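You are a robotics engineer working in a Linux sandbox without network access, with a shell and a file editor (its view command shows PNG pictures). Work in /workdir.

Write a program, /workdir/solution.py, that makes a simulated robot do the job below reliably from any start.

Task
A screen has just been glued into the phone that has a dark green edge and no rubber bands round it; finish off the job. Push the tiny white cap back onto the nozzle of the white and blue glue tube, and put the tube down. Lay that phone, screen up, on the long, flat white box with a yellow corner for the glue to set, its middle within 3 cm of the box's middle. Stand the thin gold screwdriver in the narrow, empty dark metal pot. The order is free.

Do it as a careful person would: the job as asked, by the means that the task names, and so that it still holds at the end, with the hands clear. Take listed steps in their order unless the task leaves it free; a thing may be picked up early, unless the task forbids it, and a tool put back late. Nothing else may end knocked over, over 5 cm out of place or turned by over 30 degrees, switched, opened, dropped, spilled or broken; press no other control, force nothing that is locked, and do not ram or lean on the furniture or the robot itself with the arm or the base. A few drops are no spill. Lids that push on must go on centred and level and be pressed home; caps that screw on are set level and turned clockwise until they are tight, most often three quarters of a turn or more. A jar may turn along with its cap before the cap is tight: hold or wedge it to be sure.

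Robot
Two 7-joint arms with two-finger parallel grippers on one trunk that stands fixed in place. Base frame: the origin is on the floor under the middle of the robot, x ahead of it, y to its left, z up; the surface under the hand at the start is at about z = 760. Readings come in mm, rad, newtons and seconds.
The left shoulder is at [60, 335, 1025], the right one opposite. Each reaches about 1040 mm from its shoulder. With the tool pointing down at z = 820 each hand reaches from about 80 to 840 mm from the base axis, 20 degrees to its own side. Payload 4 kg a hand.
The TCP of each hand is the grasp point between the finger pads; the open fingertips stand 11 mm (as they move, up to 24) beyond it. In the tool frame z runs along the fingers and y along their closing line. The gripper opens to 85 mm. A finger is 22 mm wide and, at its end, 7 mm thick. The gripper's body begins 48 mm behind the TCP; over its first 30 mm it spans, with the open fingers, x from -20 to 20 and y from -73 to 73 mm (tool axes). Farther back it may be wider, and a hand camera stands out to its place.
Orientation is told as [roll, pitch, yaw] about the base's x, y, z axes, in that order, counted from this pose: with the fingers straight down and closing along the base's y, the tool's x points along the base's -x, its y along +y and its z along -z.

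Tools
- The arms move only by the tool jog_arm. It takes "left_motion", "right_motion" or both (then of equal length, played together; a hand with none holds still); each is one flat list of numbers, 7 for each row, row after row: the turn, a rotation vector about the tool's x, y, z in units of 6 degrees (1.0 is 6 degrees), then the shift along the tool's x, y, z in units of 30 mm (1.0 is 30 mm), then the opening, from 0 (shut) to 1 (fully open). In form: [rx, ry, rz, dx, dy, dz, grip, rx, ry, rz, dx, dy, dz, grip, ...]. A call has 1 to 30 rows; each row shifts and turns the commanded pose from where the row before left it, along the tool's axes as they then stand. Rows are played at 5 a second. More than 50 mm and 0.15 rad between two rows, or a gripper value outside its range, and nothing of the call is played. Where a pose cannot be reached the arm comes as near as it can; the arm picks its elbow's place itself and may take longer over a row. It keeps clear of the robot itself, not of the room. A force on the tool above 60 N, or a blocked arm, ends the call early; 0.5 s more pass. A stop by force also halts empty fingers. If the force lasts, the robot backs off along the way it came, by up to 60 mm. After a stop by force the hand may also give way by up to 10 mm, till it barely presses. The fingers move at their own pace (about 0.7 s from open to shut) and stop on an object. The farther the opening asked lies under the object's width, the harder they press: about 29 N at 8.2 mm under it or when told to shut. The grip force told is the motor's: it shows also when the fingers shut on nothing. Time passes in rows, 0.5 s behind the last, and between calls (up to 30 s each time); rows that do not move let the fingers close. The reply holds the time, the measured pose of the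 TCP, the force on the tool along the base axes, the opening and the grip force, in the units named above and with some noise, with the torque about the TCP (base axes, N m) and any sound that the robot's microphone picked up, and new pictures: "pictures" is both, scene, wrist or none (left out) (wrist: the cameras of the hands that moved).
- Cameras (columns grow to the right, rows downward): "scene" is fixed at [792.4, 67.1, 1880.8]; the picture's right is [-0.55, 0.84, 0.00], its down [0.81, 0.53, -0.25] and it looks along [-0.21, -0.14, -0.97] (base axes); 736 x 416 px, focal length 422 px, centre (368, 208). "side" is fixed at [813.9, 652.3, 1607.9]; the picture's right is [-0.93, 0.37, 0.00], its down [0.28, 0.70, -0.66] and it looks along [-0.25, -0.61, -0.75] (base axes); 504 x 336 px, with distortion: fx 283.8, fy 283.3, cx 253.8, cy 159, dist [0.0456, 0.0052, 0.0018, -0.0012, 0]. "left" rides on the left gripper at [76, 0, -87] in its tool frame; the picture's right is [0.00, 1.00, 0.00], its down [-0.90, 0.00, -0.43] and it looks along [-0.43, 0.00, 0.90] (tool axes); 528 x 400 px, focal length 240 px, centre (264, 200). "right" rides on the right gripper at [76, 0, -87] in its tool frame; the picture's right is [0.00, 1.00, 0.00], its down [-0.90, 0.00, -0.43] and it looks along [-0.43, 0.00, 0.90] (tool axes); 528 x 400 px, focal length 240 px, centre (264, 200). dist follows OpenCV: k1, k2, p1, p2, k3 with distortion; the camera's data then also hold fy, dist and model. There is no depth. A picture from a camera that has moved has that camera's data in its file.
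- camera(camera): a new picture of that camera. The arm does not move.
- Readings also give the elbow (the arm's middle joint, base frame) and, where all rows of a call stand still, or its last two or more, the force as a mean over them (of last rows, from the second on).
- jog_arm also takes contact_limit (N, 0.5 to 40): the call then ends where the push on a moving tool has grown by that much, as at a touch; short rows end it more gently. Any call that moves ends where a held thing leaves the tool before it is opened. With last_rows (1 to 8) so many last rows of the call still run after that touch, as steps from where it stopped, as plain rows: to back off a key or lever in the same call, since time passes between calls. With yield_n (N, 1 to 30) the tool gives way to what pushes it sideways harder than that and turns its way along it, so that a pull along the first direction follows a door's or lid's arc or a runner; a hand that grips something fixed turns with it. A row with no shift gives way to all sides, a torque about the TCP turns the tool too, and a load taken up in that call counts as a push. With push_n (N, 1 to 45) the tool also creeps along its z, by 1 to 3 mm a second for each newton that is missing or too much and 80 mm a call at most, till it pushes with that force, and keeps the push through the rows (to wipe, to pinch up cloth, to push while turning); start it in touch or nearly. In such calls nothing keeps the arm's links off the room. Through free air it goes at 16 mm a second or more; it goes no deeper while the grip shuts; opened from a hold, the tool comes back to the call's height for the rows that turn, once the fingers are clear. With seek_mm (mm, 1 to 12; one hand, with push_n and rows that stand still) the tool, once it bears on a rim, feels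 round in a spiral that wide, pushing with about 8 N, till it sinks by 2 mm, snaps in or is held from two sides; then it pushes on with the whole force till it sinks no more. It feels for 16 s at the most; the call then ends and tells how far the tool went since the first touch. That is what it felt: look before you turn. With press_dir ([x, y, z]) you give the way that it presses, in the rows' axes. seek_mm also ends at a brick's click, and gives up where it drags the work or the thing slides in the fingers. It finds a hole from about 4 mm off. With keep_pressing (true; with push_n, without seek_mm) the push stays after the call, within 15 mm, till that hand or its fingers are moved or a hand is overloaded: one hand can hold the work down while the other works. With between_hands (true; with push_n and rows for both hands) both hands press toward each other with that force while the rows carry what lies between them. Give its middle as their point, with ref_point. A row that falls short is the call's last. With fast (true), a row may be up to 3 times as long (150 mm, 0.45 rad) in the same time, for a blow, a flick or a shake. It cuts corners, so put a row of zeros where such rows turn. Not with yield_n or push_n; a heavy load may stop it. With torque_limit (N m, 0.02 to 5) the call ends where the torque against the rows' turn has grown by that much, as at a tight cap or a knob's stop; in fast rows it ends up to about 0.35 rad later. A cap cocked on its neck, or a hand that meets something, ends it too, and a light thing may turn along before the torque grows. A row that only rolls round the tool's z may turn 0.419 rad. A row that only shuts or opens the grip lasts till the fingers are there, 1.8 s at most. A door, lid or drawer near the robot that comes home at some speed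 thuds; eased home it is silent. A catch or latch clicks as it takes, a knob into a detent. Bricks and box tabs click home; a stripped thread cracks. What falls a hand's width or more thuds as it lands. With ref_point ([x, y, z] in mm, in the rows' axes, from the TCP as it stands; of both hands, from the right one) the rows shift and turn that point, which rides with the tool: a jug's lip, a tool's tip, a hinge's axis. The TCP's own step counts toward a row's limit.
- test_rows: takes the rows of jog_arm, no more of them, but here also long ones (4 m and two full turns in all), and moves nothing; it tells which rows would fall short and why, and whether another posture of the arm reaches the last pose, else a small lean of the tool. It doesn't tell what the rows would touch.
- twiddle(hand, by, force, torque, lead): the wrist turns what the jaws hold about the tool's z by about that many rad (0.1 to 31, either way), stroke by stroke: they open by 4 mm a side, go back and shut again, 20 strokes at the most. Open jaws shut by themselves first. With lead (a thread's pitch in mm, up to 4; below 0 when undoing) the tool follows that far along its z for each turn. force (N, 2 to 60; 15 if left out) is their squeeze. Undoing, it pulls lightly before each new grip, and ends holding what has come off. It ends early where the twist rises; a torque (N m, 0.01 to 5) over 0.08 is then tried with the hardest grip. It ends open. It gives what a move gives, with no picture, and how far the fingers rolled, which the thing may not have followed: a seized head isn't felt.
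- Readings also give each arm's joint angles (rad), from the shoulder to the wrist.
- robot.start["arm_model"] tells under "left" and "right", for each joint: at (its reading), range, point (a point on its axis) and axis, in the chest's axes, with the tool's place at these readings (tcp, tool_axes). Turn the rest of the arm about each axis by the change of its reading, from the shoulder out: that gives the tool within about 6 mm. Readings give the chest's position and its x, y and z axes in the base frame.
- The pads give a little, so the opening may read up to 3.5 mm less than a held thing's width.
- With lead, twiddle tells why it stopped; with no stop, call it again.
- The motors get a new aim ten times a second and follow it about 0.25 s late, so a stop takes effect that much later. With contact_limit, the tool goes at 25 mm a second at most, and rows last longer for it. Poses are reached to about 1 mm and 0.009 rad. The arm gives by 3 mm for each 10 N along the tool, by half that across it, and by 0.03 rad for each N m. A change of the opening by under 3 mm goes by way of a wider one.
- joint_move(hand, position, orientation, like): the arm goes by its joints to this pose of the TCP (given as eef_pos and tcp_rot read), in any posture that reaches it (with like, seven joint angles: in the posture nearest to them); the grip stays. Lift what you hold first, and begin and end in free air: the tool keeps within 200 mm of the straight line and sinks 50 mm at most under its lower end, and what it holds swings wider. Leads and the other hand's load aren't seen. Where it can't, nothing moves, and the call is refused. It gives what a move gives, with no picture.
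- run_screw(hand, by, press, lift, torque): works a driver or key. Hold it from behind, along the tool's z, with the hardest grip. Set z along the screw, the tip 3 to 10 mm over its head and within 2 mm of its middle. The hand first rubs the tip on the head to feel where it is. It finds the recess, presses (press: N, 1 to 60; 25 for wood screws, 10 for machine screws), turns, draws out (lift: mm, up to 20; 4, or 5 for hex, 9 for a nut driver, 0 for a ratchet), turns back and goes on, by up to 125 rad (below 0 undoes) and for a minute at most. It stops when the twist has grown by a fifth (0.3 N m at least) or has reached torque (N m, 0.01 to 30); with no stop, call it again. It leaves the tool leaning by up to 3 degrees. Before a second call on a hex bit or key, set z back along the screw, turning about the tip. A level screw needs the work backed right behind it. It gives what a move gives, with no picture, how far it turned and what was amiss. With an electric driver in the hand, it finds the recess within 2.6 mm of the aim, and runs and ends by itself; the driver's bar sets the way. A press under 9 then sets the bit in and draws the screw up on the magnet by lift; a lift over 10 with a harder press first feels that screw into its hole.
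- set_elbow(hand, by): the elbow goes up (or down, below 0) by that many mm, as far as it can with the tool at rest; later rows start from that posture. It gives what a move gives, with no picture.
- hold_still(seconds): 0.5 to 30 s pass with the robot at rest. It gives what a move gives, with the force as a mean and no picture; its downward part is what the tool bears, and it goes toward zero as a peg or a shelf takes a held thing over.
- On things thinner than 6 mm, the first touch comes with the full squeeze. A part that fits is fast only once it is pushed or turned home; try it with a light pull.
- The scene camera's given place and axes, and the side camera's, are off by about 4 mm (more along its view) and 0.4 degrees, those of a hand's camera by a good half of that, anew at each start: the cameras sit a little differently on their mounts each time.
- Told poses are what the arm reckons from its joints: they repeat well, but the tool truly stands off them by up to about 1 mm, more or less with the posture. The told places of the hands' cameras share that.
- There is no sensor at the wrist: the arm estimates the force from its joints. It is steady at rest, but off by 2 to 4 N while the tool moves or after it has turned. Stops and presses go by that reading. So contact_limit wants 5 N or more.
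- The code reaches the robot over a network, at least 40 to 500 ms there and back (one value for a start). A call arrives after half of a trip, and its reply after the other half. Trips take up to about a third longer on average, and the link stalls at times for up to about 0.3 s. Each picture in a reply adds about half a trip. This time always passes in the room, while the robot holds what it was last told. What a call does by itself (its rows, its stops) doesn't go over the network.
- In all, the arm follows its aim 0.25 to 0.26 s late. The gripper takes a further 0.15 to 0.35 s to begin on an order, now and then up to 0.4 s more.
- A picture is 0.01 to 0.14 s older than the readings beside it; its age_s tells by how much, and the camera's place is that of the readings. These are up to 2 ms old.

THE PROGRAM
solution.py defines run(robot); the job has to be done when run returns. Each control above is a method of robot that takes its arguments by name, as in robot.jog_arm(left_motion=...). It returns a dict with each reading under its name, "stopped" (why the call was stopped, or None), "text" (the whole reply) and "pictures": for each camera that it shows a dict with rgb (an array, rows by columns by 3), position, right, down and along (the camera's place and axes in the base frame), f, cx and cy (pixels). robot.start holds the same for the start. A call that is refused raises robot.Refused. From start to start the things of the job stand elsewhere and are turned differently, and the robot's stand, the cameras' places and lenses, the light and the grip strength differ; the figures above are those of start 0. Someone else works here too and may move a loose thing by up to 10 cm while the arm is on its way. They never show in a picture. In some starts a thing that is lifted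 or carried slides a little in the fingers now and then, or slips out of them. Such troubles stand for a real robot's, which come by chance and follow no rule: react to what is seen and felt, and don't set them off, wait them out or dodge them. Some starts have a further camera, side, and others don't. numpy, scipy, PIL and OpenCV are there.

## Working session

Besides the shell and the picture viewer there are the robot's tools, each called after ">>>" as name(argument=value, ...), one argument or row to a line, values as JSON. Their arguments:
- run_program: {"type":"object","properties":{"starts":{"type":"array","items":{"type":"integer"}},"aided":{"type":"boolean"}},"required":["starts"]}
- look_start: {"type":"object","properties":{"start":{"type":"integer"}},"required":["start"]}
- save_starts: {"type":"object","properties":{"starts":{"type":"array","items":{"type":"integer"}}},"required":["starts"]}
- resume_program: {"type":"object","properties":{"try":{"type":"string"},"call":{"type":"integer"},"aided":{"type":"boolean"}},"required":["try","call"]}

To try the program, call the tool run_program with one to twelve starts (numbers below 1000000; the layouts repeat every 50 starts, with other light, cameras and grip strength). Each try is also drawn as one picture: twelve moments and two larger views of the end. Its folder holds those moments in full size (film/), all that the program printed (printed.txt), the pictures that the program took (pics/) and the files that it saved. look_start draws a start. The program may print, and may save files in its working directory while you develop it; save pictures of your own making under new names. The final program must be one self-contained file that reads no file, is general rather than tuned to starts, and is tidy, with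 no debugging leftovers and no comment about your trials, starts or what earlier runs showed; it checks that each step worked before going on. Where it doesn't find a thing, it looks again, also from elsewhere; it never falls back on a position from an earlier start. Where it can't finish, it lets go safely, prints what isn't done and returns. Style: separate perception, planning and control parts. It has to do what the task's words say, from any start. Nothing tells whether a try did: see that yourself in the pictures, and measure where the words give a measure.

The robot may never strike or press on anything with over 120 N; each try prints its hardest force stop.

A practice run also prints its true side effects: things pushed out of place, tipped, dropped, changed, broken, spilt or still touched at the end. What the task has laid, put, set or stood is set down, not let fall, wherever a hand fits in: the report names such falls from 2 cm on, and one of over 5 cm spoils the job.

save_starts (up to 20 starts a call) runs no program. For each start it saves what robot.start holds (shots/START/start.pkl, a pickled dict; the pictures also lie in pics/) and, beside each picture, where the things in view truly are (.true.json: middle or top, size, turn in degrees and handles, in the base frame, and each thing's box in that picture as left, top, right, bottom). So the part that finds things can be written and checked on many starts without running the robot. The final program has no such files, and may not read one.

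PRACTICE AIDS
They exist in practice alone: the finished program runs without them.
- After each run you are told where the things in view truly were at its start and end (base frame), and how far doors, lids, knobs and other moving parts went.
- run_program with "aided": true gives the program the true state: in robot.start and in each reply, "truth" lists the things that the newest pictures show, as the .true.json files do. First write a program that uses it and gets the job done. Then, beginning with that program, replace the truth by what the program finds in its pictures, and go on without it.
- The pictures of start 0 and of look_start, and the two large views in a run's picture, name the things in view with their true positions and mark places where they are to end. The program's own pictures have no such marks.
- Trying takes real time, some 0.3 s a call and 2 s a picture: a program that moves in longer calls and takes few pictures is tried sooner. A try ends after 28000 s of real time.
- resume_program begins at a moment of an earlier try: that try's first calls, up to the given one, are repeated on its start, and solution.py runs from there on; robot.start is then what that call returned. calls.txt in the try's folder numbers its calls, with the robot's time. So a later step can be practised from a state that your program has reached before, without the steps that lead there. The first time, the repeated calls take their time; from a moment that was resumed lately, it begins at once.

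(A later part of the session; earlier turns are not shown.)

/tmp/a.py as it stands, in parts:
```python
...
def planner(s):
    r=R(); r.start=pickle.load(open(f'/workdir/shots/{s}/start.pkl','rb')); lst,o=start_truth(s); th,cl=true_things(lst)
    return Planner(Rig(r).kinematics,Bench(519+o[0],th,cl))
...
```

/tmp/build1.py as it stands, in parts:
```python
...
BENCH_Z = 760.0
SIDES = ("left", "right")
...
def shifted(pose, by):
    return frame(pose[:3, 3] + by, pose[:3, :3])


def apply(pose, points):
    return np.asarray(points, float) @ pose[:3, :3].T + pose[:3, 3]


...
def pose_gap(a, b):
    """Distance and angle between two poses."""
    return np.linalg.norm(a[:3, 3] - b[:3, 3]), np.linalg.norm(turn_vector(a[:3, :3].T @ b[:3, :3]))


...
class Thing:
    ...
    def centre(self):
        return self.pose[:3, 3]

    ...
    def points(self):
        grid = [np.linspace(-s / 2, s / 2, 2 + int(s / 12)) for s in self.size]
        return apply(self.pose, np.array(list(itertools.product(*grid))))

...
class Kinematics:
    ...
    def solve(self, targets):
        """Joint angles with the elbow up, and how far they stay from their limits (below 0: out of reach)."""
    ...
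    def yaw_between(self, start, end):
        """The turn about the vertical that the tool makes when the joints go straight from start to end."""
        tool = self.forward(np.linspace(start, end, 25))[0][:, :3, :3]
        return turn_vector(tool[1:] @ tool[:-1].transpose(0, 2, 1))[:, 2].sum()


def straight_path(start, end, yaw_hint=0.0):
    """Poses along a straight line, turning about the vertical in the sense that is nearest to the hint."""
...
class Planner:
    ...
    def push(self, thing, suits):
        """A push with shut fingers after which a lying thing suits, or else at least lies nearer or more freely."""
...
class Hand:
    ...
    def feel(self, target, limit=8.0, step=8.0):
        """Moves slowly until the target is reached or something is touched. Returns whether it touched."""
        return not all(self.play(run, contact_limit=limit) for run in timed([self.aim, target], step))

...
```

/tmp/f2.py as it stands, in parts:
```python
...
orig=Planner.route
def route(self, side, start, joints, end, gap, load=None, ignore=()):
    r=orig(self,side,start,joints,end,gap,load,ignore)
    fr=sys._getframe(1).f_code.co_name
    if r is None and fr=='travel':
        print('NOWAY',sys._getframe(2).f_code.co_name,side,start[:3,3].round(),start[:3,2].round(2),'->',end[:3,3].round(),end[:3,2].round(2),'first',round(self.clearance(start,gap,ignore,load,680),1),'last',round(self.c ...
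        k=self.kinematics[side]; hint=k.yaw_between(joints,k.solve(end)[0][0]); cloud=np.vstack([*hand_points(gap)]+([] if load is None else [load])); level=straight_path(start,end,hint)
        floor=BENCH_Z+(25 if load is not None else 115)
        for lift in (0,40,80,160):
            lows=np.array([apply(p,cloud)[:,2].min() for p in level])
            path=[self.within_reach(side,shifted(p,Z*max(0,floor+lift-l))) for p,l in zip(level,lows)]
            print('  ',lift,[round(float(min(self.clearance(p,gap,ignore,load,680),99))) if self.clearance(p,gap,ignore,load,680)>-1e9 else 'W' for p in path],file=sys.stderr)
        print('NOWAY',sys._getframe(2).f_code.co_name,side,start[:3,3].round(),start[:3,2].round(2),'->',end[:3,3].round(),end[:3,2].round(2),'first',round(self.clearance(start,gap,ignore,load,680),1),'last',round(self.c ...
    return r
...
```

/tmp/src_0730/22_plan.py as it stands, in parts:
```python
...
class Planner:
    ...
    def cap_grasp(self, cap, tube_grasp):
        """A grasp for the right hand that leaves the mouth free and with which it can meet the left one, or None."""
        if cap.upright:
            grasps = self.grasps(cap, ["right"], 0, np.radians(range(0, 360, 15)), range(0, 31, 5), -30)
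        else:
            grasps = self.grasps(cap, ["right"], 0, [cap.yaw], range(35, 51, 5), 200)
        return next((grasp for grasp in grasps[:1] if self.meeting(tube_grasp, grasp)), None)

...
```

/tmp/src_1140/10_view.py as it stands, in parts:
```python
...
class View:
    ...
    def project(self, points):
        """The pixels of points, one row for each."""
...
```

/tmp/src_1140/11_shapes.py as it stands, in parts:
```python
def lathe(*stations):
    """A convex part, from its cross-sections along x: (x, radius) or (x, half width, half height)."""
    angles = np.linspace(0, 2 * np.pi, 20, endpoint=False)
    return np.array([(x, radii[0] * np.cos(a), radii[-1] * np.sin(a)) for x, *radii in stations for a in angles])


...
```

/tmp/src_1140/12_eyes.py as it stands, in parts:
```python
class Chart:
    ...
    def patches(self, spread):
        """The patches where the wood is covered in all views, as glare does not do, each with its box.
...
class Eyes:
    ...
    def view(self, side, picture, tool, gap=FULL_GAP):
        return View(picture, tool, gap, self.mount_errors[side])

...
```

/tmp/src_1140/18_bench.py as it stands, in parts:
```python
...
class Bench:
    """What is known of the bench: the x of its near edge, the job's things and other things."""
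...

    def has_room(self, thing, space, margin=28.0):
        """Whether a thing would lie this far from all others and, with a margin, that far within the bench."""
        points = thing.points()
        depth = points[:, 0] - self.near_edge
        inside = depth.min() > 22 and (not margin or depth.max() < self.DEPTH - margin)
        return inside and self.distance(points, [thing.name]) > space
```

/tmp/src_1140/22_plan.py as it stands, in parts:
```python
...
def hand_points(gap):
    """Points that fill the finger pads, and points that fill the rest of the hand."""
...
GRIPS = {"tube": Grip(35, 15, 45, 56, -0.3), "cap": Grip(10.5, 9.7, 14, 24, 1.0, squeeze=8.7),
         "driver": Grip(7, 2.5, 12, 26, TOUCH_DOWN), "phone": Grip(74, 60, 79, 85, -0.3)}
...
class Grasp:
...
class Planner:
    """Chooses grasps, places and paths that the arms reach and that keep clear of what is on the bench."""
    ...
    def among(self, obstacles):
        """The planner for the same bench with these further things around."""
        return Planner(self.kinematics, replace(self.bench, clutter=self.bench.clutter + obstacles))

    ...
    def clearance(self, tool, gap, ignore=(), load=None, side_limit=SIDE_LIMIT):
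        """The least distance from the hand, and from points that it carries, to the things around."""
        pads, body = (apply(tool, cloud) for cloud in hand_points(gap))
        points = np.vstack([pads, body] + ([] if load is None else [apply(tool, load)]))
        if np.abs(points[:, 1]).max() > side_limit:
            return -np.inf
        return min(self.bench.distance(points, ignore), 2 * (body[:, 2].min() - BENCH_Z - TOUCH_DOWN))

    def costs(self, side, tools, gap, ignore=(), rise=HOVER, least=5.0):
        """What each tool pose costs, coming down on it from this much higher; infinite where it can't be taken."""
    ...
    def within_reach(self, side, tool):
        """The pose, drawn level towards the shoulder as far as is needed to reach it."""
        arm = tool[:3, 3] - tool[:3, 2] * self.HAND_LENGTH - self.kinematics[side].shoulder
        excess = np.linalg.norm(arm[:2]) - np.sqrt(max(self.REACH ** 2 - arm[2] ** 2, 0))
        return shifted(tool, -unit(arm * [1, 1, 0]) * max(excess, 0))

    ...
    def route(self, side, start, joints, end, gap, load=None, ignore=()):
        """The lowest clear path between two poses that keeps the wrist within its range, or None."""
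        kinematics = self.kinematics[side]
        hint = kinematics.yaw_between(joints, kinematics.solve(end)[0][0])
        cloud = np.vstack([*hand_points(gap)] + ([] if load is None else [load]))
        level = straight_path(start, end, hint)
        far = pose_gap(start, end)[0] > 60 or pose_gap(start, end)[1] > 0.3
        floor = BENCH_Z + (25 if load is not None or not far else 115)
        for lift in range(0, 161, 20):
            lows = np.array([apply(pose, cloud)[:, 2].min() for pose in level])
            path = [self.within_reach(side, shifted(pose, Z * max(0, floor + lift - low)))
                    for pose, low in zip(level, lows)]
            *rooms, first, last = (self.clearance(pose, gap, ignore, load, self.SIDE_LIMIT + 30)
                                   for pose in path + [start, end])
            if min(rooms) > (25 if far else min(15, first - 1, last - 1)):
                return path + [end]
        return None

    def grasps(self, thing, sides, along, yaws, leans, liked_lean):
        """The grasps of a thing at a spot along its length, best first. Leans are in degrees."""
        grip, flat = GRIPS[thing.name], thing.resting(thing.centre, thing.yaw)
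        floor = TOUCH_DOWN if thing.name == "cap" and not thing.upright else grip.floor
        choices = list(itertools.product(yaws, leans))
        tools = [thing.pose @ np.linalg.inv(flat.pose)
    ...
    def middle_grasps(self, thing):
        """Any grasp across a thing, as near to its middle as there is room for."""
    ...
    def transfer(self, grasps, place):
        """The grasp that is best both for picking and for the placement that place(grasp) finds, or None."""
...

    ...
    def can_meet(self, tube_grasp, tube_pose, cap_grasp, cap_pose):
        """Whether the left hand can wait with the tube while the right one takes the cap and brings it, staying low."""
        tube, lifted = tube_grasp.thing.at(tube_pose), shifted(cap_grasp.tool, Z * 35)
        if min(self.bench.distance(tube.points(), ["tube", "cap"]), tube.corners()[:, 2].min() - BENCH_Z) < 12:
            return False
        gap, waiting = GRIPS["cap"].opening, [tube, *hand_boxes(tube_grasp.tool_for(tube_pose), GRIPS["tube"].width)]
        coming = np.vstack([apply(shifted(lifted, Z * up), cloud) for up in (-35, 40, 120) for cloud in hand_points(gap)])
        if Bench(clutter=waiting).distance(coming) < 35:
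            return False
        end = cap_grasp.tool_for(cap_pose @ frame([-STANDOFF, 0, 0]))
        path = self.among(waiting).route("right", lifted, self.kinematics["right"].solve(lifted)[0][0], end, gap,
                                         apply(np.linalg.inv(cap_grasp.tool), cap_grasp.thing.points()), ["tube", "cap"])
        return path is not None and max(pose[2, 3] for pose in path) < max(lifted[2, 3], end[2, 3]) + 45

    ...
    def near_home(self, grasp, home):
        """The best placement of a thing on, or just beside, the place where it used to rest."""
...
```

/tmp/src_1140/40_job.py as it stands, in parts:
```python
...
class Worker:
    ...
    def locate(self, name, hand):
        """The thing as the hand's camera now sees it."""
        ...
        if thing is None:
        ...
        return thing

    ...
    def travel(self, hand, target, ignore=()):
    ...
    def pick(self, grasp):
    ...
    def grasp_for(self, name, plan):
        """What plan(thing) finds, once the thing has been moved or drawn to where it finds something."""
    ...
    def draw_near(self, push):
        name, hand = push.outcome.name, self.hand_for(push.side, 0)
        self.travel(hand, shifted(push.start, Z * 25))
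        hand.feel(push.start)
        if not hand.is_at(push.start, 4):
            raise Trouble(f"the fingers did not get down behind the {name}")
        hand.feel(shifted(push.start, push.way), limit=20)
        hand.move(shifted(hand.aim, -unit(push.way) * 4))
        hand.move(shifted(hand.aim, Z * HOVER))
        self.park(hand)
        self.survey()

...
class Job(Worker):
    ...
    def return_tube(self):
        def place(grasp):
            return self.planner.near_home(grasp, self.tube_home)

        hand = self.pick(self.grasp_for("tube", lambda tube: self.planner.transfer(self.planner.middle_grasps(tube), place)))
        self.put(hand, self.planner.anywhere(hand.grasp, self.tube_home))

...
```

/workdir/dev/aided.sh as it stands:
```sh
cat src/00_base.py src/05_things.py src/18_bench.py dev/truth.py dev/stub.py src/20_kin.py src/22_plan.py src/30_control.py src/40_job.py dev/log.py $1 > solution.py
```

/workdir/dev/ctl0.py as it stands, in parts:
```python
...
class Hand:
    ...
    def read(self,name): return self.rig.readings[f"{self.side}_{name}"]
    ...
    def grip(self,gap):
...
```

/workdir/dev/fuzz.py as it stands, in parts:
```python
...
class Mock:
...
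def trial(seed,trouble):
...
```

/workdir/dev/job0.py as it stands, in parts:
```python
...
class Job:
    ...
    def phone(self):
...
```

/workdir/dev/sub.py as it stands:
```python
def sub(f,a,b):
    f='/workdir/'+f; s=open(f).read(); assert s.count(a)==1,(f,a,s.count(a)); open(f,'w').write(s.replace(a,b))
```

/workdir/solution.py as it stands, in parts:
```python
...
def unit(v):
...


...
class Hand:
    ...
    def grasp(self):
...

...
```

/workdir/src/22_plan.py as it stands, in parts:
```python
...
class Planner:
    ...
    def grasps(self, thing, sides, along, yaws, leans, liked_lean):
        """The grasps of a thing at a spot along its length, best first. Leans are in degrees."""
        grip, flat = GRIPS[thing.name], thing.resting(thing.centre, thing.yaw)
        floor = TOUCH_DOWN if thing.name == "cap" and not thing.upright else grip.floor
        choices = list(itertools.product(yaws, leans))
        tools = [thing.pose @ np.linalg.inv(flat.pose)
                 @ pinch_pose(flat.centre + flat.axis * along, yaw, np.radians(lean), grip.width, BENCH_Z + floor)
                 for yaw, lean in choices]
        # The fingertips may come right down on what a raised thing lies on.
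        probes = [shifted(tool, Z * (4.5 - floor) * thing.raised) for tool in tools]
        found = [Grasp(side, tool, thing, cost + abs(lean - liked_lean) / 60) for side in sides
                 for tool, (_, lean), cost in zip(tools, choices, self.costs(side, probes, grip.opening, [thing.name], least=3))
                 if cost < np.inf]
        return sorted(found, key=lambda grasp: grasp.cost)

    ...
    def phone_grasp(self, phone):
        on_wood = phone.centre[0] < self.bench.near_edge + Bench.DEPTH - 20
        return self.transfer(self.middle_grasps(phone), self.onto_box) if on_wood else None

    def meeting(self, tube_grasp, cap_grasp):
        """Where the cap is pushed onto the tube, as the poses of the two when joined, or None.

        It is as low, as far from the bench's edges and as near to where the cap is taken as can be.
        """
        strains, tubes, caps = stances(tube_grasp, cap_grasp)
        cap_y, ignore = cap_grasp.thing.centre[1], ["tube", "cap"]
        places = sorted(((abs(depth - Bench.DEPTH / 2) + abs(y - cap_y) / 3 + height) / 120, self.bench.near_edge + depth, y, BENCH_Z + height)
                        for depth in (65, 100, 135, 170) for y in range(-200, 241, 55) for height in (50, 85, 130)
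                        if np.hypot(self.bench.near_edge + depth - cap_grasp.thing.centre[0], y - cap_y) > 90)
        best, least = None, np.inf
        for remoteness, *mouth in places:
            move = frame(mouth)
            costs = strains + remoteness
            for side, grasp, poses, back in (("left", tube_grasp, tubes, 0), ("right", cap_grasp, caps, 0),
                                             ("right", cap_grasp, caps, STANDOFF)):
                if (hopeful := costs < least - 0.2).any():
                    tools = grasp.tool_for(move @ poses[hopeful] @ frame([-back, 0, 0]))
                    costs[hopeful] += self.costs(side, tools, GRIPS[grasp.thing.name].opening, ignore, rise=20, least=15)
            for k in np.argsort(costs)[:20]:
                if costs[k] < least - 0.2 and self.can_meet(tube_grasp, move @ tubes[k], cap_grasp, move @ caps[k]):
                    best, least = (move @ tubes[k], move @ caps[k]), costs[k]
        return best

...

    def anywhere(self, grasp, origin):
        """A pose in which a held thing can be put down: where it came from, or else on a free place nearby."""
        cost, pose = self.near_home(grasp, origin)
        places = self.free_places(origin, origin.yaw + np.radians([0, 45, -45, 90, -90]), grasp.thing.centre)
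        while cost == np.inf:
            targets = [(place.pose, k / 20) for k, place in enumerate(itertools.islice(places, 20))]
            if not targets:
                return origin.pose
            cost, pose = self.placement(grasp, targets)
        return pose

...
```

```bash
cd /workdir && python3 - <<'E'
exec(open('dev/sub.py').read())
sub('src/22_plan.py','''        """The lowest clear path between two poses that keeps the wrist within its range, or None."""
        kinematics = self.kinematics[side]
''','''        """The lowest clear path between two poses that keeps the wrist within its range, or None.

        It rises and sinks straight at its ends. Where it is too cramped for that, it gains height and room as it goes.
        """
        def room(pose):
            return self.clearance(pose, gap, ignore, load, self.SIDE_LIMIT + 30)

        kinematics = self.kinematics[side]
''')
sub('src/22_plan.py','''        for lift in range(0, 161, 20):
            lows = np.array([apply(pose, cloud)[:, 2].min() for pose in level])
            path = [self.within_reach(side, shifted(pose, Z * max(0, floor + lift - low)))
                    for pose, low in zip(level, lows)]
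            *rooms, first, last = (self.clearance(pose, gap, ignore, load, self.SIDE_LIMIT + 30)
                                   for pose in path + [start, end])
            if min(rooms) > (25 if far else min(15, first - 1, last - 1)):
                return path + [end]
        return None
''','''        lows = np.array([apply(pose, cloud)[:, 2].min() for pose in level])
        end_rooms = np.array([room(start), room(end)])
        from_ends = np.array([[pose_gap(pose, other)[0] for other in (start, end)] for pose in level])
        for cramped, lift in itertools.product((False, True) if squeeze_by else (False,), range(0, 161, 20)):
            rises = floor + lift - lows
            needs = np.full(len(level), 25.0 if far else min(15, end_rooms.min() - 1))
            if cramped:
                rises = np.minimum(rises, np.maximum(from_ends.min(1), BENCH_Z + 25 - lows))
                needs = np.minimum(needs, (np.maximum(end_rooms - 4, 5) + from_ends / 8).min(1))
            path = [self.within_reach(side, shifted(pose, Z * max(0, rise))) for pose, rise in zip(level, rises)]
            if all(room(pose) > need for pose, need in zip(path, needs)):
                return path + [end]
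        return None
''')
sub('src/22_plan.py','def route(self, side, start, joints, end, gap, load=None, ignore=()):','def route(self, side, start, joints, end, gap, load=None, ignore=(), squeeze_by=True):')
sub('src/22_plan.py','''        path = self.among(waiting).route("right", lifted, self.kinematics["right"].solve(lifted)[0][0], end, gap,
                                         apply(np.linalg.inv(cap_grasp.tool), cap_grasp.thing.points()), ["tube", "cap"])
''','''        joints = self.kinematics["right"].solve(lifted)[0][0]
        load = apply(np.linalg.inv(cap_grasp.tool), cap_grasp.thing.points())
        path = self.among(waiting).route("right", lifted, joints, end, gap, load, ["tube", "cap"], squeeze_by=False)
''')
E
sed -i 's/def route(self, side, start, joints, end, gap, load=None, ignore=()):/def route(self, side, start, joints, end, gap, load=None, ignore=(), squeeze_by=True):/; s/r=orig(self,side,start,joints,end,gap,load,ignore)/r=orig(self,side,start,joints,end,gap,load,ignore,squeeze_by)/' /tmp/f2.py
timeout 560 python3 /tmp/f2.py "[24,93,88,2]" 2>&1 | cut -c1-330
```

```text
   0 [6, 15, 31, 56, 82, 99, 99, 99, 99, 99, 99, 99, 99, 99, 99, 99, 99]
   40 [1, 15, 28, 47, 71, 97, 99, 99, 99, 99, 99, 99, 99, 99, 99, 99, 99]
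   80 [-13, 1, 14, 36, 62, 88, 99, 99, 99, 99, 99, 99, 99, 99, 99, 99, 99]
   160 [-27, -24, -5, 20, 46, 74, 99, 99, 99, 99, 99, 99, 99, 99, 99, 99, 99]
NOWAY park right [631. -35. 829.] [ 0.97 -0.   -0.26] -> [ 440. -430. 1000.] [ 0.2   0.   -0.98] first 26.7 last 284.0
   0 [6, 15, 31, 56, 82, 99, 99, 99, 99, 99, 99, 99, 99, 99, 99, 99, 99]
   40 [1, 15, 28, 47, 71, 97, 99, 99, 99, 99, 99, 99, 99, 99, 99, 99, 99]
   80 [-13, 1, 14, 36, 62, 88, 99, 99, 99, 99, 99, 99, 99, 99, 99, 99, 99]
   160 [-27, -24, -5, 20, 46, 74, 99, 99, 99, 99, 99, 99, 99, 99, 99, 99, 99]
NOWAY park right [631. -35. 829.] [ 0.97 -0.   -0.26] -> [ 440. -430. 1000.] [ 0.2   0.   -0.98] first 26.7 last 284.0
   0 [1, 13, 33, 58, 84, 99, 99, 99, 99, 99, 99, 99, 99, 99, 99, 99, 99]
   40 [9, 22, 35, 53, 77, 99, 99, 99, 99, 99, 99, 99, 99, 99, 99, 99, 99]
   80 [-6, 8, 21, 41, 66, 92, 99, 99, 99, 99, 99, 99, 99, 99, 99, 99, 99]
   160 [-29, -21, -2, 24, 50, 77, 99, 99, 99, 99, 99, 99, 99, 99, 99, 99, 99]
NOWAY park right [631. -35. 849.] [ 0.97 -0.   -0.26] -> [ 440. -430. 1000.] [ 0.2   0.   -0.98] first 26.7 last 284.0
24 ok 7s t c push-d d p ['ht [631. -35. 829.] [ 0.97 -0.   -0.26] -> [ 440. -430. 1000.] [ 0.2   0.   -0.98] first 26.7 last 284.0x2', 'the right hand has no clear way.x1', 'ht [631. -35. 849.] [ 0.97 -0.   -0.26] -> [ 440. -430. 1000.] [ 0.2   0.   -0.98] first 26.7 last 284.0x1']  
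93 ok 7s t c push-d d d push-p p   
   0 [6, 15, 31, 56, 82, 99, 99, 99, 99, 99, 99, 99, 99, 99, 99, 99, 99]
   40 [1, 15, 28, 47, 71, 97, 99, 99, 99, 99, 99, 99, 99, 99, 99, 99, 99]
   80 [-13, 1, 14, 36, 62, 88, 99, 99, 99, 99, 99, 99, 99, 99, 99, 99, 99]
   160 [-27, -24, -5, 20, 46, 74, 99, 99, 99, 99, 99, 99, 99, 99, 99, 99, 99]
NOWAY park right [631. -35. 829.] [ 0.97 -0.   -0.26] -> [ 440. -430. 1000.] [ 0.2   0.   -0.98] first 26.7 last 196.6
   0 [6, 15, 31, 56, 82, 99, 99, 99, 99, 99, 99, 99, 99, 99, 99, 99, 99]
   40 [1, 15, 28, 47, 71, 97, 99, 99, 99, 99, 99, 99, 99, 99, 99, 99, 99]
   80 [-13, 1, 14, 36, 62, 88, 99, 99, 99, 99, 99, 99, 99, 99, 99, 99, 99]
   160 [-27, -24, -5, 20, 46, 74, 99, 99, 99, 99, 99, 99, 99, 99, 99, 99, 99]
NOWAY park right [631. -35. 829.] [ 0.97 -0.   -0.26] -> [ 440. -430. 1000.] [ 0.2   0.   -0.98] first 26.7 last 196.6
   0 [1, 13, 33, 58, 84, 99, 99, 99, 99, 99, 99, 99, 99, 99, 99, 99, 99]
   40 [9, 22, 35, 53, 77, 99, 99, 99, 99, 99, 99, 99, 99, 99, 99, 99, 99]
   80 [-6, 8, 21, 41, 66, 92, 99, 99, 99, 99, 99, 99, 99, 99, 99, 99, 99]
   160 [-29, -21, -2, 24, 50, 77, 99, 99, 99, 99, 99, 99, 99, 99, 99, 99, 99]
NOWAY park right [631. -35. 849.] [ 0.97 -0.   -0.26] -> [ 440. -430. 1000.] [ 0.2   0.   -0.98] first 26.7 last 196.6
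88 ok 5s t c d p ['ht [631. -35. 829.] [ 0.97 -0.   -0.26] -> [ 440. -430. 1000.] [ 0.2   0.   -0.98] first 26.7 last 196.6x2', 'the right hand has no clear way.x1', 'ht [631. -35. 849.] [ 0.97 -0.   -0.26] -> [ 440. -430. 1000.] [ 0.2   0.   -0.98] first 26.7 last 196.6x1'] ['unreachable right [ 572. -308.  959.]'] 
2 ok 20s t c d d p   
```

```bash
cd /workdir && python3 - <<'E'
exec(open('dev/sub.py').read())
sub('src/22_plan.py','np.maximum(from_ends.min(1), BENCH_Z + 25 - lows)','np.maximum(from_ends.min(1) - 40, BENCH_Z + 25 - lows)')
E
cat > /tmp/f3.py <<'E'
import sys; seeds=eval(sys.argv[1]); sys.argv=['x']
exec(open('/workdir/dev/fuzz.py').read().split("if __name__")[0])
orig=Planner.route
def route(self, side, start, joints, end, gap, load=None, ignore=(), squeeze_by=True):
    r=orig(self,side,start,joints,end,gap,load,ignore,squeeze_by)
    fr=sys._getframe(1).f_code.co_name
    if fr=='travel' and orig(self,side,start,joints,end,gap,load,ignore,False) is None:
        print('cramped',sys._getframe(2).f_code.co_name,side,start[:3,3].round(),start[:3,:3].T.round(2).tolist(),'first',round(self.clearance(start,gap,ignore,load,680),1),'last',round(self.clearance(end,gap,ignore,load,680),1),file=sys.stderr)
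        k=self.kinematics[side]; hint=k.yaw_between(joints,k.solve(end)[0][0]); cloud=np.vstack([*hand_points(gap)]+([] if load is None else [load])); level=straight_path(start,end,hint)
        for nm,p in (('level',level),('route',r)):
            if p: print('  ',nm,[(round(float(min(self.clearance(q,gap,ignore,load,680),99))),round(apply(q,cloud)[:,2].min()-760)) for q in p[:9]],file=sys.stderr)
    return r
Planner.route=route
for s in seeds: trial(s,'')
E
timeout 560 python3 /tmp/f3.py "[24,88,2]" 2>&1 | cut -c1-330
```

```text
cramped park right [631. -35. 829.] [[0.22, -0.5, 0.84], [-0.13, -0.87, -0.48], [0.97, -0.0, -0.26]] first 26.7 last 284.0
   level [(27, 34), (29, 51), (42, 64), (63, 74), (87, 84), (99, 94), (99, 104), (99, 114), (99, 125)]
   route [(27, 34), (29, 51), (36, 83), (56, 115), (82, 115), (99, 115), (99, 115), (99, 115), (99, 125)]
24 ok 6s t c push-d d p   
cramped park right [631. -35. 829.] [[0.22, -0.5, 0.84], [-0.13, -0.87, -0.48], [0.97, -0.0, -0.26]] first 26.7 last 196.6
   level [(27, 34), (29, 51), (42, 64), (63, 74), (79, 84), (90, 94), (99, 104), (99, 114), (99, 125)]
   route [(27, 34), (29, 51), (36, 83), (56, 115), (82, 115), (99, 115), (99, 115), (99, 115), (99, 125)]
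88 ok 4s t c d p  ['unreachable right [ 572. -308.  959.]'] 
cramped cap_tube right [ 725. -249.  822.] [[0.93, -0.25, 0.26], [-0.26, -0.97, 0.0], [0.25, -0.07, -0.97]] first 34.7 last 17.8
   level [(35, 35), (45, 45), (59, 55), (64, 64), (63, 74), (60, 83), (51, 93), (40, 103), (37, 113)]
   route [(35, 35), (45, 45), (59, 55), (64, 64), (63, 74), (60, 83), (51, 93), (40, 103), (37, 113)]
2 ok 22s t c d d p   
```

```bash
cd /workdir && export OMP_NUM_THREADS=1 OPENBLAS_NUM_THREADS=1; (timeout 560 python3 dev/fuzz.py "range(200,260)" mp > /tmp/fz_mp.txt 2>&1 &) ; timeout 560 python3 dev/fuzz.py "range(300,360)" tc > /tmp/fz_tc.txt 2>&1; sleep 3; for f in /tmp/fz_mp.txt /tmp/fz_tc.txt; do echo $f $(grep -c " ok " $f) of $(wc -l < $f); grep -E "FAIL|hit|touch|reach|clear way|CRASH" $f | cut -c1-520; done
```

```text
/tmp/fz_mp.txt 42 of 42
217 ok 15s t c d push-p push-p p p ['the fingers did not get down behind the phone.x1', 'the phone is not in the fingers.x1'] ['moved d294 x913 y238', 'touch phone', 'slip phone d210 y345 yaw-42'] 
237 ok 27s t c d d push-p push-p p  ['moved d189 x808 y229', 'hit box holding phone'] 
/tmp/fz_tc.txt 24 of 24
313 ok 14s t t c t c d d p ['the tube is not in the fingers.x1', 'the cap is not in the fingers.x1'] ['slip tube d127 y-102 yaw167', 'slip cap d84 y-85 yaw4', 'hit cap holding tube'] 
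314 ok 20s t t c t c d d p ['the tube is not in the fingers.x1', 'the cap is not in the fingers.x1'] ['slip tube d167 y-22 yaw-140', 'slip cap d108 y-102 yaw-152', 'unreachable right [ 535. -168.  907.]'] 
320 ok 146s t c d push-p p t c ['the cap is not in the fingers.x1', 'the tube is out of reach.x5'] ['slip cap d163 y-135 yaw118', 'slip tube d121 y97 yaw-85'] 
```

```bash
cd /workdir && cut -c1-200 /tmp/fz_tc.txt | sed "s/\['the tube is not in the fingers.x1', 'the cap is not in the fingers.x1'\]//"; export OMP_NUM_THREADS=1 OPENBLAS_NUM_THREADS=1; (timeout 560 python3 dev/fuzz.py "range(242,290)" mp > /tmp/fz_mp2.txt 2>&1 &) ; timeout 560 python3 dev/fuzz.py "range(324,360)" tc > /tmp/fz_tc2.txt 2>&1; sleep 3; for f in /tmp/fz_mp2.txt /tmp/fz_tc2.txt; do echo $f $(grep -c " ok " $f) of $(wc -l < $f); grep -E "FAIL|hit|touch|reach|clear way|CRASH" $f | cut -c1-520; done
```

```text
300 ok 6s t c t c d p ['the cap is not in the fingers.x1'] ['slip cap d81 y-145 yaw24', 'slip tube d90 y8 yaw-69'] 
301 ok 20s t t c p t c d d p  ['slip tube d135 y-140 yaw-174', 'slip cap d143 y-18 yaw104'] 
302 ok 14s t c t t t c push-d d d push-p p ['the cap is not in the fingers.x1', 'the tube is not in the fingers.x1'] ['slip cap d121 y-94 yaw-113', 'slip tube d180 y62 yaw131'] 
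303 ok 12s t t t c t c t d d p  ['slip tube d187 y-115 yaw-118', 'slip cap d41 y-294 yaw123'] 
304 ok 28s t t c t c d d push-p p  ['slip tube d128 y-71 yaw89', 'slip cap d82 y-119 yaw26'] 
305 ok 11s t c t c push-t t d p ['the cap is not in the fingers.x1', 'the tube is not in the fingers.x1'] ['slip cap d90 y-111 yaw23', 'slip tube d209 y0 yaw173'] 
306 ok 44s t c t t c d d push-p p ['the cap is not in the fingers.x1', 'the tube is not in the fingers.x1'] ['slip cap d138 y-274 yaw163', 'slip tube d175 y-87 yaw-165'] 
307 ok 7s t t c t c d push-p p  ['slip tube d167 y3 yaw-179', 'slip cap d108 y-94 yaw-47'] 
308 ok 6s t c t t c d p ['the cap is not in the fingers.x1'] ['slip cap d155 y-159 yaw40', 'slip tube d148 y-30 yaw-131'] 
309 ok 44s t t c t c t d d p  ['slip tube d184 y-160 yaw177', 'slip cap d57 y-220 yaw-97'] 
310 ok 10s t c t c d d p p ['the cap is not in the fingers.x1'] ['slip cap d145 y-154 yaw0'] 
311 ok 13s t t c t c t d d p  ['slip tube d143 y-93 yaw178', 'slip cap d140 y-172 yaw5'] 
312 ok 13s t c t c t d p ['the cap is not in the fingers.x1', 'the tube is not in the fingers.x1'] ['slip cap d208 y-184 yaw-146', 'slip tube d172 y-82 yaw-170'] 
313 ok 14s t t c t c d d p  ['slip tube d127 y-102 yaw167', 'slip cap d84 y-85 yaw4', 'hit cap holding tube'] 
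314 ok 20s t t c t c d d p  ['slip tube d167 y-22 yaw-140', 'slip cap d108 y-102 yaw-152', 'unreachable right [ 535. -168.  907
315 ok 9s t c t t c d push-p p ['the cap is not in the fingers.x1', 'the tube is not in the fingers.x1'] ['slip cap d60 y-161 yaw70', 'slip tube d143 y28 yaw-152'] 
316 ok 10s t c t d d p ['the tube is not in the fingers.x1'] ['slip tube d152 y14 yaw-89'] 
317 ok 8s t c t c d p ['the cap is not in the fingers.x1'] ['slip cap d133 y-165 yaw69'] 
318 ok 6s t t c d p ['the tube is not in the fingers.x1'] ['slip tube d163 y16 yaw-112'] 
319 ok 34s t c t t c t d d push-p p ['the cap is not in the fingers.x1'] ['slip cap d67 y-298 yaw176', 'slip tube d144 y-130 yaw-142'] 
320 ok 146s t c d push-p p t c ['the cap is not in the fingers.x1', 'the tube is out of reach.x5'] ['slip cap d163 y-135 yaw118', 'slip tube d121 y97 yaw-85'] 
321 ok 12s t c t c t t d d push-p p ['the cap is not in the fingers.x1', 'the tube is not in the fingers.x1'] ['slip cap d65 y-230 yaw-117', 'slip tube d89 y-66 yaw-166'] 
322 ok 29s t p t c t c d p  ['slip tube d148 y-141 yaw178', 'slip cap d96 y-204 yaw-28'] 
323 ok 38s t c t c t d d push-p p ['the cap is not in the fingers.x1', 'the tube is not in the fingers.x1'] ['slip cap d103 y-284 yaw24', 'slip tube d188 y-129 yaw144'] 
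/tmp/fz_mp2.txt 28 of 28
248 ok 10s t c d d push-p push-p p p ['the fingers did not get down behind the phone.x1', 'the phone is not in the fingers.x1'] ['moved d296 x865 y193', 'touch phone', 'slip phone d247 y190 yaw-66'] 
258 ok 10s t c d push-p push-p p p ['the fingers did not get down behind the phone.x1', 'the phone is not in the fingers.x1'] ['moved d291 x860 y156', 'touch phone', 'slip phone d239 y127 yaw-70'] 
263 ok 8s t c d d push-p push-p p p ['the fingers did not get down behind the phone.x1', 'the phone is not in the fingers.x1'] ['moved d245 x864 y48', 'touch phone', 'slip phone d164 y143 yaw-28'] 
269 ok 28s t c d d push-p p p ['the phone is not in the fingers.x1'] ['moved d227 x846 y-173', 'hit tube holding phone', 'slip phone d207 y-108 yaw-57'] 
/tmp/fz_tc2.txt 36 of 36
353 ok 7s t c t c d p ['the cap is not in the fingers.x1'] ['slip cap d68 y-114 yaw-159', 'slip tube d137 y24 yaw-93', 'unreachable right [ 586. -274.  958.]'] 
356 ok 8s t c t t c t d p ['the cap is not in the fingers.x1'] ['slip cap d110 y-251 yaw-140', 'slip tube d159 y-108 yaw-107', 'unreachable right [ 569. -420.  959.]'] 
```

```bash
cd /workdir && cat > /tmp/f4.py <<'E'
import sys; seeds=eval(sys.argv[1]); tr=sys.argv[2]; sys.argv=['x']
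exec(open('/workdir/dev/fuzz.py').read().split("if __name__")[0])
on=Mock.note
def note(self,s):
    if s not in self.notes and s[:3] in('hit','tou','unr'):
        st=[f.name for f in traceback.extract_stack()][3:-2]
        print(s,st,{k:(self.pose[k][:3,3].round().tolist(),self.pose[k][:3,2].round(2).tolist()) for k in SIDES},{n:(*t.centre.round().astype(int).tolist(),round(np.degrees(t.yaw))) for n,t in self.th.items()},{k:v.round(2).tolist() for k,v in self.q.items()},file=sys.stderr)
    on(self,s)
Mock.note=note
for s in seeds: trial(s,tr)
E
export OMP_NUM_THREADS=1; python3 /tmp/f4.py "[237,269,248]" mp 2>&1 | cut -c1-700; python3 /tmp/f4.py "[313,353,356]" tc 2>&1 | cut -c1-700
```

```text
hit box holding phone ['lay_phone', 'g', 'pick', 'set_opening', 'play', 'call'] {'left': ([790.0, 235.0, 778.0], [0.2, 0.28, -0.94]), 'right': ([440.0, -430.0, 1000.0], [0.2, -0.0, -0.98])} {'tube': (750, -111, 768, -180), 'cap': (690, -111, 774, 0), 'phone': (767, 202, 764, -126), 'box': (705, 146, 769, -95), 'driver': (643, -465, 809, 84), 'pot': (643, -465, 795, -74)} {'left': [0.26, 1.22, 0.0, 0.68, 0.36, 1.14, -1.35], 'right': [-0.31, 0.12, 0.0, 1.91, -0.08, 0.92, 0.35]}
237 ok 21s t c d d push-p push-p p  ['moved d189 x808 y229', 'hit box holding phone'] 
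hit tube holding phone ['lay_phone', 'g', 'pick', 'set_opening', 'play', 'call'] {'left': ([808.0, -90.0, 778.0], [0.27, -0.65, -0.71]), 'right': ([440.0, -430.0, 1000.0], [0.2, -0.0, -0.98])} {'tube': (750, -161, 768, -180), 'cap': (690, -161, 774, 0), 'phone': (825, -130, 764, -67), 'box': (857, 154, 769, 19), 'driver': (646, -321, 809, 108), 'pot': (646, -321, 795, -115)} {'left': [0.32, 1.34, -0.0, 0.63, -0.85, 0.79, 1.36], 'right': [-0.31, 0.12, -0.0, 1.91, -0.08, 0.92, 0.35]}
269 ok 28s t c d d push-p p p ['the phone is not in the fingers.x1'] ['moved d227 x846 y-173', 'hit tube holding phone', 'slip phone d207 y-108 yaw-57'] 
touch phone ['lay_phone', 'grasp_for', 'g', 'draw_near', 'feel', '<genexpr>', 'play', 'call'] {'left': ([840.0, 227.0, 790.0], [0.34, -0.0, -0.94]), 'right': ([440.0, -430.0, 1000.0], [0.2, 0.0, -0.98])} {'tube': (700, -111, 768, -180), 'cap': (640, -111, 774, 0), 'phone': (865, 193, 764, -90), 'box': (704, 427, 769, 29), 'driver': (796, -360, 809, 108), 'pot': (796, -360, 795, 48)} {'left': [0.15, 1.14, -0.0, 0.74, 0.06, 0.92, -0.18], 'right': [-0.31, 0.12, -0.0, 1.91, -0.08, 0.92, 0.35]}
248 ok 10s t c d d push-p push-p p p ['the fingers did not get down behind the phone.x1', 'the phone is not in the fingers.x1'] ['moved d296 x865 y193', 'touch phone', 'slip phone d247 y190 yaw-66'] 
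hit cap holding tube ['recover', 'put', 'lower', 'feel', '<genexpr>', 'play', 'call'] {'left': ([647.0, -102.0, 788.0], [0.17, -0.04, -0.98]), 'right': ([440.0, -430.0, 1000.0], [0.2, 0.0, -0.98])} {'tube': (646, -102, 796, 167), 'cap': (603, -85, 765, 4), 'phone': (668, 177, 764, -90), 'box': (610, 367, 769, -174), 'driver': (729, -49, 764, 169), 'pot': (781, -387, 795, -20)} {'left': [0.66, 1.12, 0.0, 0.74, 0.08, 1.12, -0.48], 'right': [-0.31, 0.12, -0.0, 1.91, -0.08, 0.92, 0.35]}
313 ok 11s t t c t c d d p ['the tube is not in the fingers.x1', 'the cap is not in the fingers.x1'] ['slip tube d127 y-102 yaw167', 'slip cap d84 y-85 yaw4', 'hit cap holding tube'] 
unreachable right [ 586. -274.  958.] ['stand_driver', 'travel', 'follow', 'play', 'call', 'jog_arm'] {'left': ([440.0, 430.0, 1000.0], [0.2, -0.0, -0.98]), 'right': ([586.0, -274.0, 958.0], [-0.36, -0.63, -0.69])} {'tube': (650, -61, 768, 180), 'cap': (590, -61, 774, 0), 'phone': (576, 214, 764, -90), 'box': (733, 515, 769, -144), 'driver': (585, -276, 912, 60), 'pot': (604, -415, 795, -15)} {'left': [-0.31, 0.12, -0.0, 1.91, -0.08, 0.92, 0.35], 'right': [0.37, 1.09, 0.0, 0.63, 0.54, 2.04, 0.77]}
353 ok 8s t c t c d p ['the cap is not in the fingers.x1'] ['slip cap d68 y-114 yaw-159', 'slip tube d137 y24 yaw-93', 'unreachable right [ 586. -274.  958.]'] 
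unreachable right [ 569. -420.  959.] ['stand_driver', 'travel', 'follow', 'play', 'call', 'jog_arm'] {'left': ([440.0, 430.0, 1000.0], [0.2, -0.0, -0.98]), 'right': ([569.0, -420.0, 959.0], [-0.59, -0.43, -0.69])} {'tube': (650, -161, 768, 180), 'cap': (590, -161, 774, 0), 'phone': (654, 77, 764, -90), 'box': (591, 406, 769, 44), 'driver': (567, -421, 912, 36), 'pot': (561, -513, 795, 106)} {'left': [-0.31, 0.12, -0.0, 1.91, -0.08, 0.92, 0.35], 'right': [0.06, 1.13, 0.0, 0.55, 0.48, 2.04, 0.69]}
356 ok 9s t c t t c t d p ['the cap is not in the fingers.x1'] ['slip cap d110 y-251 yaw-140', 'slip tube d159 y-108 yaw-107', 'unreachable right [ 569. -420.  959.]'] 
```

```bash
cd /workdir && python3 - <<'E'
exec(open('dev/sub.py').read())
sub('src/40_job.py','''        self.travel(hand, shifted(push.start, Z * 25))
        hand.feel(push.start)
''','''        self.travel(hand, shifted(push.start, Z * 25))
        self.locate(name, hand)
        hand.feel(push.start)
''')
E
cat dev/final.sh dev/build.sh dev/lg.sh; sh dev/final.sh; awk 'length>120{print FILENAME": "FNR": "$0}' src/*.py; ls runs | tail -5
```

```text
cat src/*.py | grep -v '^\s*NOTE(' > solution.py
cat src/*.py dev/truth.py dev/log.py $1 > solution.py
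# lg.sh run from to : compact log
sed -n "/$2/,/$3/p" runs/$1/log.txt | grep -v "pic " | sed -e 's/q \[[^]]*\]//; s/F \[[^]]*\]//; s/ jog_//; s/  */ /g; s/\[ /[/g; s/stopped in row.*the force on the tool changed.*/TOUCH/' | cut -c1-${4:-150}
src/10_view.py: 137:             rates = np.array([((view.project(points + motion / 10) - pixels) * normals).sum(1) * 10 for motion in motions])
src/10_view.py: 162:     pad = np.array([(x * width, y, z) for width, z in ((9.4, 10.3), (11.3, -27.2)) for x in (-1, 1) for y in (42.5, 50.3)])
src/11_shapes.py: 18:     "tube": [lathe((-51, 21.8, 0.8), (36, 14.5, 12), (42, 5)), lathe((42, 4.5), (51, 4.5)), lathe((51, 0.7), (63, 0.7))],
src/12_eyes.py: 75:         cells = [cells for cells, box in self.patches(3) if max(box.size) > size[0] + 27 or min(box.size[:2]) > size[1] + 24]
src/12_eyes.py: 164:                for yaw in np.radians(range(0, 360, 15)) for slope, back in ((0.05, 0), (0.15, 0), (0.25, 6), (0.33, 12))]
src/12_eyes.py: 249:         bench.clutter = [box for _, box in self.chart(views, things).patches(1) if max(box.size) > 28 and min(box.size) > 10]
src/22_plan.py: 190:                  for tool, (_, lean), cost in zip(tools, choices, self.costs(side, probes, grip.opening, [thing.name], least=3))
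src/22_plan.py: 197:         for along in {"tube": (10, 25, -8), "driver": (-12, 6, -36), "phone": (0, 22, -22, 40, -40), "cap": (0,)}[thing.name]:
src/22_plan.py: 261:         places = sorted(((abs(depth - Bench.DEPTH / 2) + abs(y - cap_y) / 3 + height) / 120, self.bench.near_edge + depth, y, BENCH_Z + height)
src/22_plan.py: 272:                     costs[hopeful] += self.costs(side, tools, GRIPS[grasp.thing.name].opening, ignore, rise=20, least=15)
src/22_plan.py: 284:         coming = np.vstack([apply(shifted(lifted, Z * up), cloud) for up in (-35, 40, 120) for cloud in hand_points(gap)])
src/22_plan.py: 427:         yield [(thing.centre + along * share - across * side, unit(across) * side) for share in (0.7, -0.7, 0.4, -0.4, 0)]
src/40_job.py: 278:         hand = self.pick(self.grasp_for("tube", lambda tube: self.planner.transfer(self.planner.middle_grasps(tube), place)))
031_start115
031_start116
031_start117
031_start118
031_start84
```

```bash
cd /workdir && cat dev/log.py | head -70; grep -l -i "push\|draw" runs/02[78]*/log.txt runs/030*/log.txt | head -30
```

```text
# ---- dev only: logging and picture saving
import os,sys,time,traceback
LOGF=None; TRUTH={}; STATE=dict(n=0,job=None,tag='')
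def log(*a):
    print(*a,file=LOGF,flush=True)
def true_of(name):
    return next((t for t in TRUTH.values() if NAMES.get(t['name'])==name),None)
def off(thing):
    t=true_of(thing.name)
    if not t: return f"{thing.centre.round()}"
    tt=true_things([t])[0][thing.name]
    return f"{thing.centre.round()} err {(thing.centre-t['centre']).round(1)} yaw {np.degrees(thing.yaw):.0f}/{np.degrees(tt.yaw):.0f} tilt {np.degrees(np.arccos(min(1,thing.pose[2,2]))):.0f}/{t.get('tilt')}"
def NOTE(key,thing,*nums):
    if sys._getframe(1).f_code.co_name!='search' and LOGF: log('     .',sys._getframe(1).f_code.co_name,key,off(thing),*[round(float(n),2) for n in nums[:3]])
def true_axis(t,belief):
    y,ti=np.radians([t['yaw'],t['tilt']])
    return max([heading(y+s*np.pi/2)*np.sin(ti)+Z*u*np.cos(ti) for s in (1,-1) for u in (1,-1)],key=lambda a:a@belief+0*a[2])
def miss(job):
    L,R=job.hands['left'],job.hands['right']; t,c=true_of('tube'),true_of('cap')
    if not(L.load and R.load and t and c): return ''
    def ax(t,b,sg):
        y,ti=np.radians([t['yaw'],t['tilt']])
        return max([heading(y+s*np.pi/2)*np.sin(ti)+sg*Z*np.cos(ti) for s in (1,-1)],key=lambda a:a@b)
    ta=ax(t,L.held.axis,1); ca=ax(c,R.held.axis,-1)
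    d=np.array(c['centre'])+9*ca-np.array(t['centre'])-51*ta
    if np.linalg.norm(d)>70: return ''
    y=unit(R.pose[:3,1]-ta*(ta@R.pose[:3,1]))
    return f" MISS {np.array([d@np.cross(ta,y),d@y,d@ta]).round(1)} ang {np.degrees(np.arccos(min(1,-ta@ca))):.0f}"
_run=run
def run(robot):
    global LOGF
    LOGF=open('log.txt','w')
    for t in robot.start.get('truth',[]) or []: TRUTH[t['name']]=t
    job=Job(robot); STATE['job']=job; rig=job.rig; call=rig.call
    def logged(control,**a):
        r=call(control,**a)
        for t in r.get('truth',[]) or []: TRUTH[t['name']]=t
        if control!='camera':
            h=[s for s in SIDES if s+'_motion' in a or a.get('hand')==s]
            extra=[l[:150] for l in r['text'].split('\n') if not l.startswith(('left_','right_','chest','time_s','left joints','right joints'))]
            if not h: log(f"  {r['time_s']:.0f} {control}",*extra)
            for s in h:
                H=job.hands[s]; inh=''
                for G in job.hands.values():
                    t=G.load and true_of(G.load.name)
                    if t and t in (r.get('truth') or []): inh+=f" [{G.load.name} {(apply(np.linalg.inv(G.pose),t['centre'])-G.load.centre).round(0)} y{t['yaw']} t{t['tilt']}]"
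                log(f"  {r['time_s']:.0f} {s[0]} {control[:4]} {H.pose[:3,3].round(1)} gap {H.gap} g{H.reading('grip_force')} F {H.reading('wrist_force')} q {H.joints.round(1)}",inh+miss(job),*extra)
        return r
    rig.call=logged
    pic=rig.picture
    def picture(c):
        p0=pic(c); p=dict(p0); p['truth']=dict(TRUTH); p['hands']={s:(h.pose,h.gap,h.load and (h.load.name,h.load.pose)) for s,h in job.hands.items()}
        p['rgb']=cv2.imencode('.png',p['rgb'])[1]; p['camera']=c; p['near_edge']=job.bench.near_edge
        p['bench']={n:t.pose for n,t in job.bench.things.items()}
        fr=sys._getframe(1)
        if fr.f_code.co_name=='look': fr=fr.f_back
        nm=fr.f_code.co_name; tag={'locate':'check'}.get(nm,nm)+(fr.f_locals['name'] if nm=='locate' else fr.f_locals['hand'].load.name if nm=='regard_load' else '')
        pickle.dump(p,open(f"{STATE['n']:03d}_{tag}_{c}.pkl",'wb')); log('   pic',STATE['n'],tag,c); STATE['n']+=1
        return p0
    rig.picture=picture
    for nm in ('pick','put','draw_near','recover','cap_tube','stand_driver','lay_phone','return_tube','survey','join','inspect'):
        def wrapf(nm=nm,f=getattr(job,nm)):
            def g(*a,**k):
                d=''
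                if nm=='pick': d=f"{a[0].thing.name} {a[0].side} lean {np.degrees(np.arccos(min(1,-a[0].tool[2,2]))):.0f}"
                if nm=='recover': d=str(a[0])
                if nm=='holds': l0=a[0].pose
                log(nm.upper(),d); r=f(*a,**k)
runs/027_start31/log.txt
runs/027_start61/log.txt
runs/027_start64/log.txt
runs/027_start65/log.txt
runs/028_start71/log.txt
runs/028_start73/log.txt
runs/028_start74/log.txt
runs/028_start77/log.txt
runs/030_start105/log.txt
runs/030_start52/log.txt
runs/030_start80/log.txt
runs/030_start81/log.txt
runs/030_start83/log.txt
```

```bash
cd /workdir && python3 - <<'E'
exec(open('dev/sub.py').read())
sub('src/10_view.py','''            rates = np.array([((view.project(points + motion / 10) - pixels) * normals).sum(1) * 10 for motion in motions])
''','''            rates = np.array([((view.project(points + motion / 10) - pixels) * normals).sum(1) * 10
                              for motion in motions])
''')
sub('src/10_view.py','''    pad = np.array([(x * width, y, z) for width, z in ((9.4, 10.3), (11.3, -27.2)) for x in (-1, 1) for y in (42.5, 50.3)])
''','''    pad = np.array([(x * width, y, z) for width, z in ((9.4, 10.3), (11.3, -27.2))
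                    for x in (-1, 1) for y in (42.5, 50.3)])
''')
sub('src/11_shapes.py','''(42, 5)), lathe((42, 4.5), (51, 4.5)), lathe((51, 0.7), (63, 0.7))],''','''(42, 5)), lathe((42, 4.5), (51, 4.5)),
             lathe((51, 0.7), (63, 0.7))],''')
sub('src/12_eyes.py','''in self.patches(3) if max(box.size) > size[0] + 27''','''in self.patches(3)
                 if max(box.size) > size[0] + 27''')
sub('src/12_eyes.py','''               for yaw in np.radians(range(0, 360, 15)) for slope, back in''','''               for yaw in np.radians(range(0, 360, 15))
               for slope, back in''')
sub('src/12_eyes.py','''.patches(1) if max(box.size) > 28''','''.patches(1)
                         if max(box.size) > 28''')
sub('src/22_plan.py','''        found = [Grasp(side, tool, thing, cost + abs(lean - liked_lean) / 60) for side in sides
                 for tool, (_, lean), cost in zip(tools, choices, self.costs(side, probes, grip.opening, [thing.name], least=3))
                 if cost < np.inf]
''','''        costs = {side: self.costs(side, probes, grip.opening, [thing.name], least=3) for side in sides}
        found = [Grasp(side, tool, thing, cost + abs(lean - liked_lean) / 60) for side in sides
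                 for tool, (_, lean), cost in zip(tools, choices, costs[side]) if cost < np.inf]
''')
sub('src/22_plan.py','''        for along in {"tube": (10, 25, -8), "driver": (-12, 6, -36), "phone": (0, 22, -22, 40, -40), "cap": (0,)}[thing.name]:
''','''        spots = {"tube": (10, 25, -8), "driver": (-12, 6, -36), "phone": (0, 22, -22, 40, -40), "cap": (0,)}
        for along in spots[thing.name]:
''')
sub('src/22_plan.py','''        cap_y, ignore = cap_grasp.thing.centre[1], ["tube", "cap"]
        places = sorted(((abs(depth - Bench.DEPTH / 2) + abs(y - cap_y) / 3 + height) / 120, self.bench.near_edge + depth, y, BENCH_Z + height)
                        for depth in (65, 100, 135, 170) for y in range(-200, 241, 55) for height in (50, 85, 130)
                        if np.hypot(self.bench.near_edge + depth - cap_grasp.thing.centre[0], y - cap_y) > 90)
''','''        (cap_x, cap_y, _), edge = cap_grasp.thing.centre, self.bench.near_edge
        places = sorted(((abs(depth - Bench.DEPTH / 2) + abs(y - cap_y) / 3 + height) / 120,
                         edge + depth, y, BENCH_Z + height)
                        for depth in (65, 100, 135, 170) for y in range(-200, 241, 55) for height in (50, 85, 130)
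                        if np.hypot(edge + depth - cap_x, y - cap_y) > 90)
''')
sub('src/22_plan.py','''                    costs[hopeful] += self.costs(side, tools, GRIPS[grasp.thing.name].opening, ignore, rise=20, least=15)
''','''                    gap = GRIPS[grasp.thing.name].opening
                    costs[hopeful] += self.costs(side, tools, gap, ["tube", "cap"], rise=20, least=15)
''')
sub('src/22_plan.py','''        coming = np.vstack([apply(shifted(lifted, Z * up), cloud) for up in (-35, 40, 120) for cloud in hand_points(gap)])
''','''        coming = np.vstack([apply(shifted(lifted, Z * up), np.vstack(hand_points(gap))) for up in (-35, 40, 120)])
''')
sub('src/22_plan.py','''unit(across) * side) for share in (0.7''','''unit(across) * side)
               for share in (0.7''')
sub('src/22_plan.py','''        on_wood = phone.centre[0] < self.bench.near_edge + Bench.DEPTH - 20
        return self.transfer(self.middle_grasps(phone), self.onto_box) if on_wood else None
''','''        return self.transfer(self.middle_grasps(phone), self.onto_box) if self.bench.is_on_wood(phone) else None
''')
sub('src/18_bench.py','''    def has_room(''','''    def is_on_wood(self, thing):
        """Whether a thing's middle lies well short of the glass behind the bench's wooden top."""
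        return thing.centre[0] < self.near_edge + self.DEPTH - 20

    def has_room(''')
sub('src/40_job.py','''        self.locate(name, hand)
        hand.feel(push.start)
''','''        if self.bench.is_on_wood(self.bench[name]):
            self.locate(name, hand)
        hand.feel(push.start)
''')
sub('src/40_job.py','''        def place(grasp):
            return self.planner.near_home(grasp, self.tube_home)

        hand = self.pick(self.grasp_for("tube", lambda tube: self.planner.transfer(self.planner.middle_grasps(tube), place)))
''','''        hand = self.pick(self.grasp_for("tube", lambda tube: self.planner.homeward_grasp(tube, self.tube_home)))
''')
sub('src/22_plan.py','''    def anywhere(self''','''    def homeward_grasp(self, thing, home):
        return self.transfer(self.middle_grasps(thing), lambda grasp: self.near_home(grasp, home))

    def anywhere(self''')
E
awk 'length>120{print FILENAME": "FNR": "$0}' src/*.py; export OMP_NUM_THREADS=1; python3 dev/fuzz.py "[24,305,1,3]" tc | cut -c1-150; sh dev/build.sh; python3 -m pyflakes solution.py 2>&1 | head -3
```

```text
24 ok 8s t t c push-d d p ['the tube is not in the fingers.x1'] ['slip tube d213 y-54 yaw170'] 
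305 ok 14s t c t c push-t t d p ['the cap is not in the fingers.x1', 'the tube is not in the fingers.x1'] ['slip cap d90 y-111 yaw23', 'slip tube d209
1 ok 8s t c t t c d d push-p p ['the cap is not in the fingers.x1', 'the tube is not in the fingers.x1'] ['slip cap d112 y-231 yaw-8', 'slip tube d142
3 FAIL Not done: the cap is not on the tube.['tube'] 44s t c t push-d d d p ['the cap is not in the fingers.x1', 'the tube is not in the fingers.x1', 
python3.13: No module named pyflakes
```

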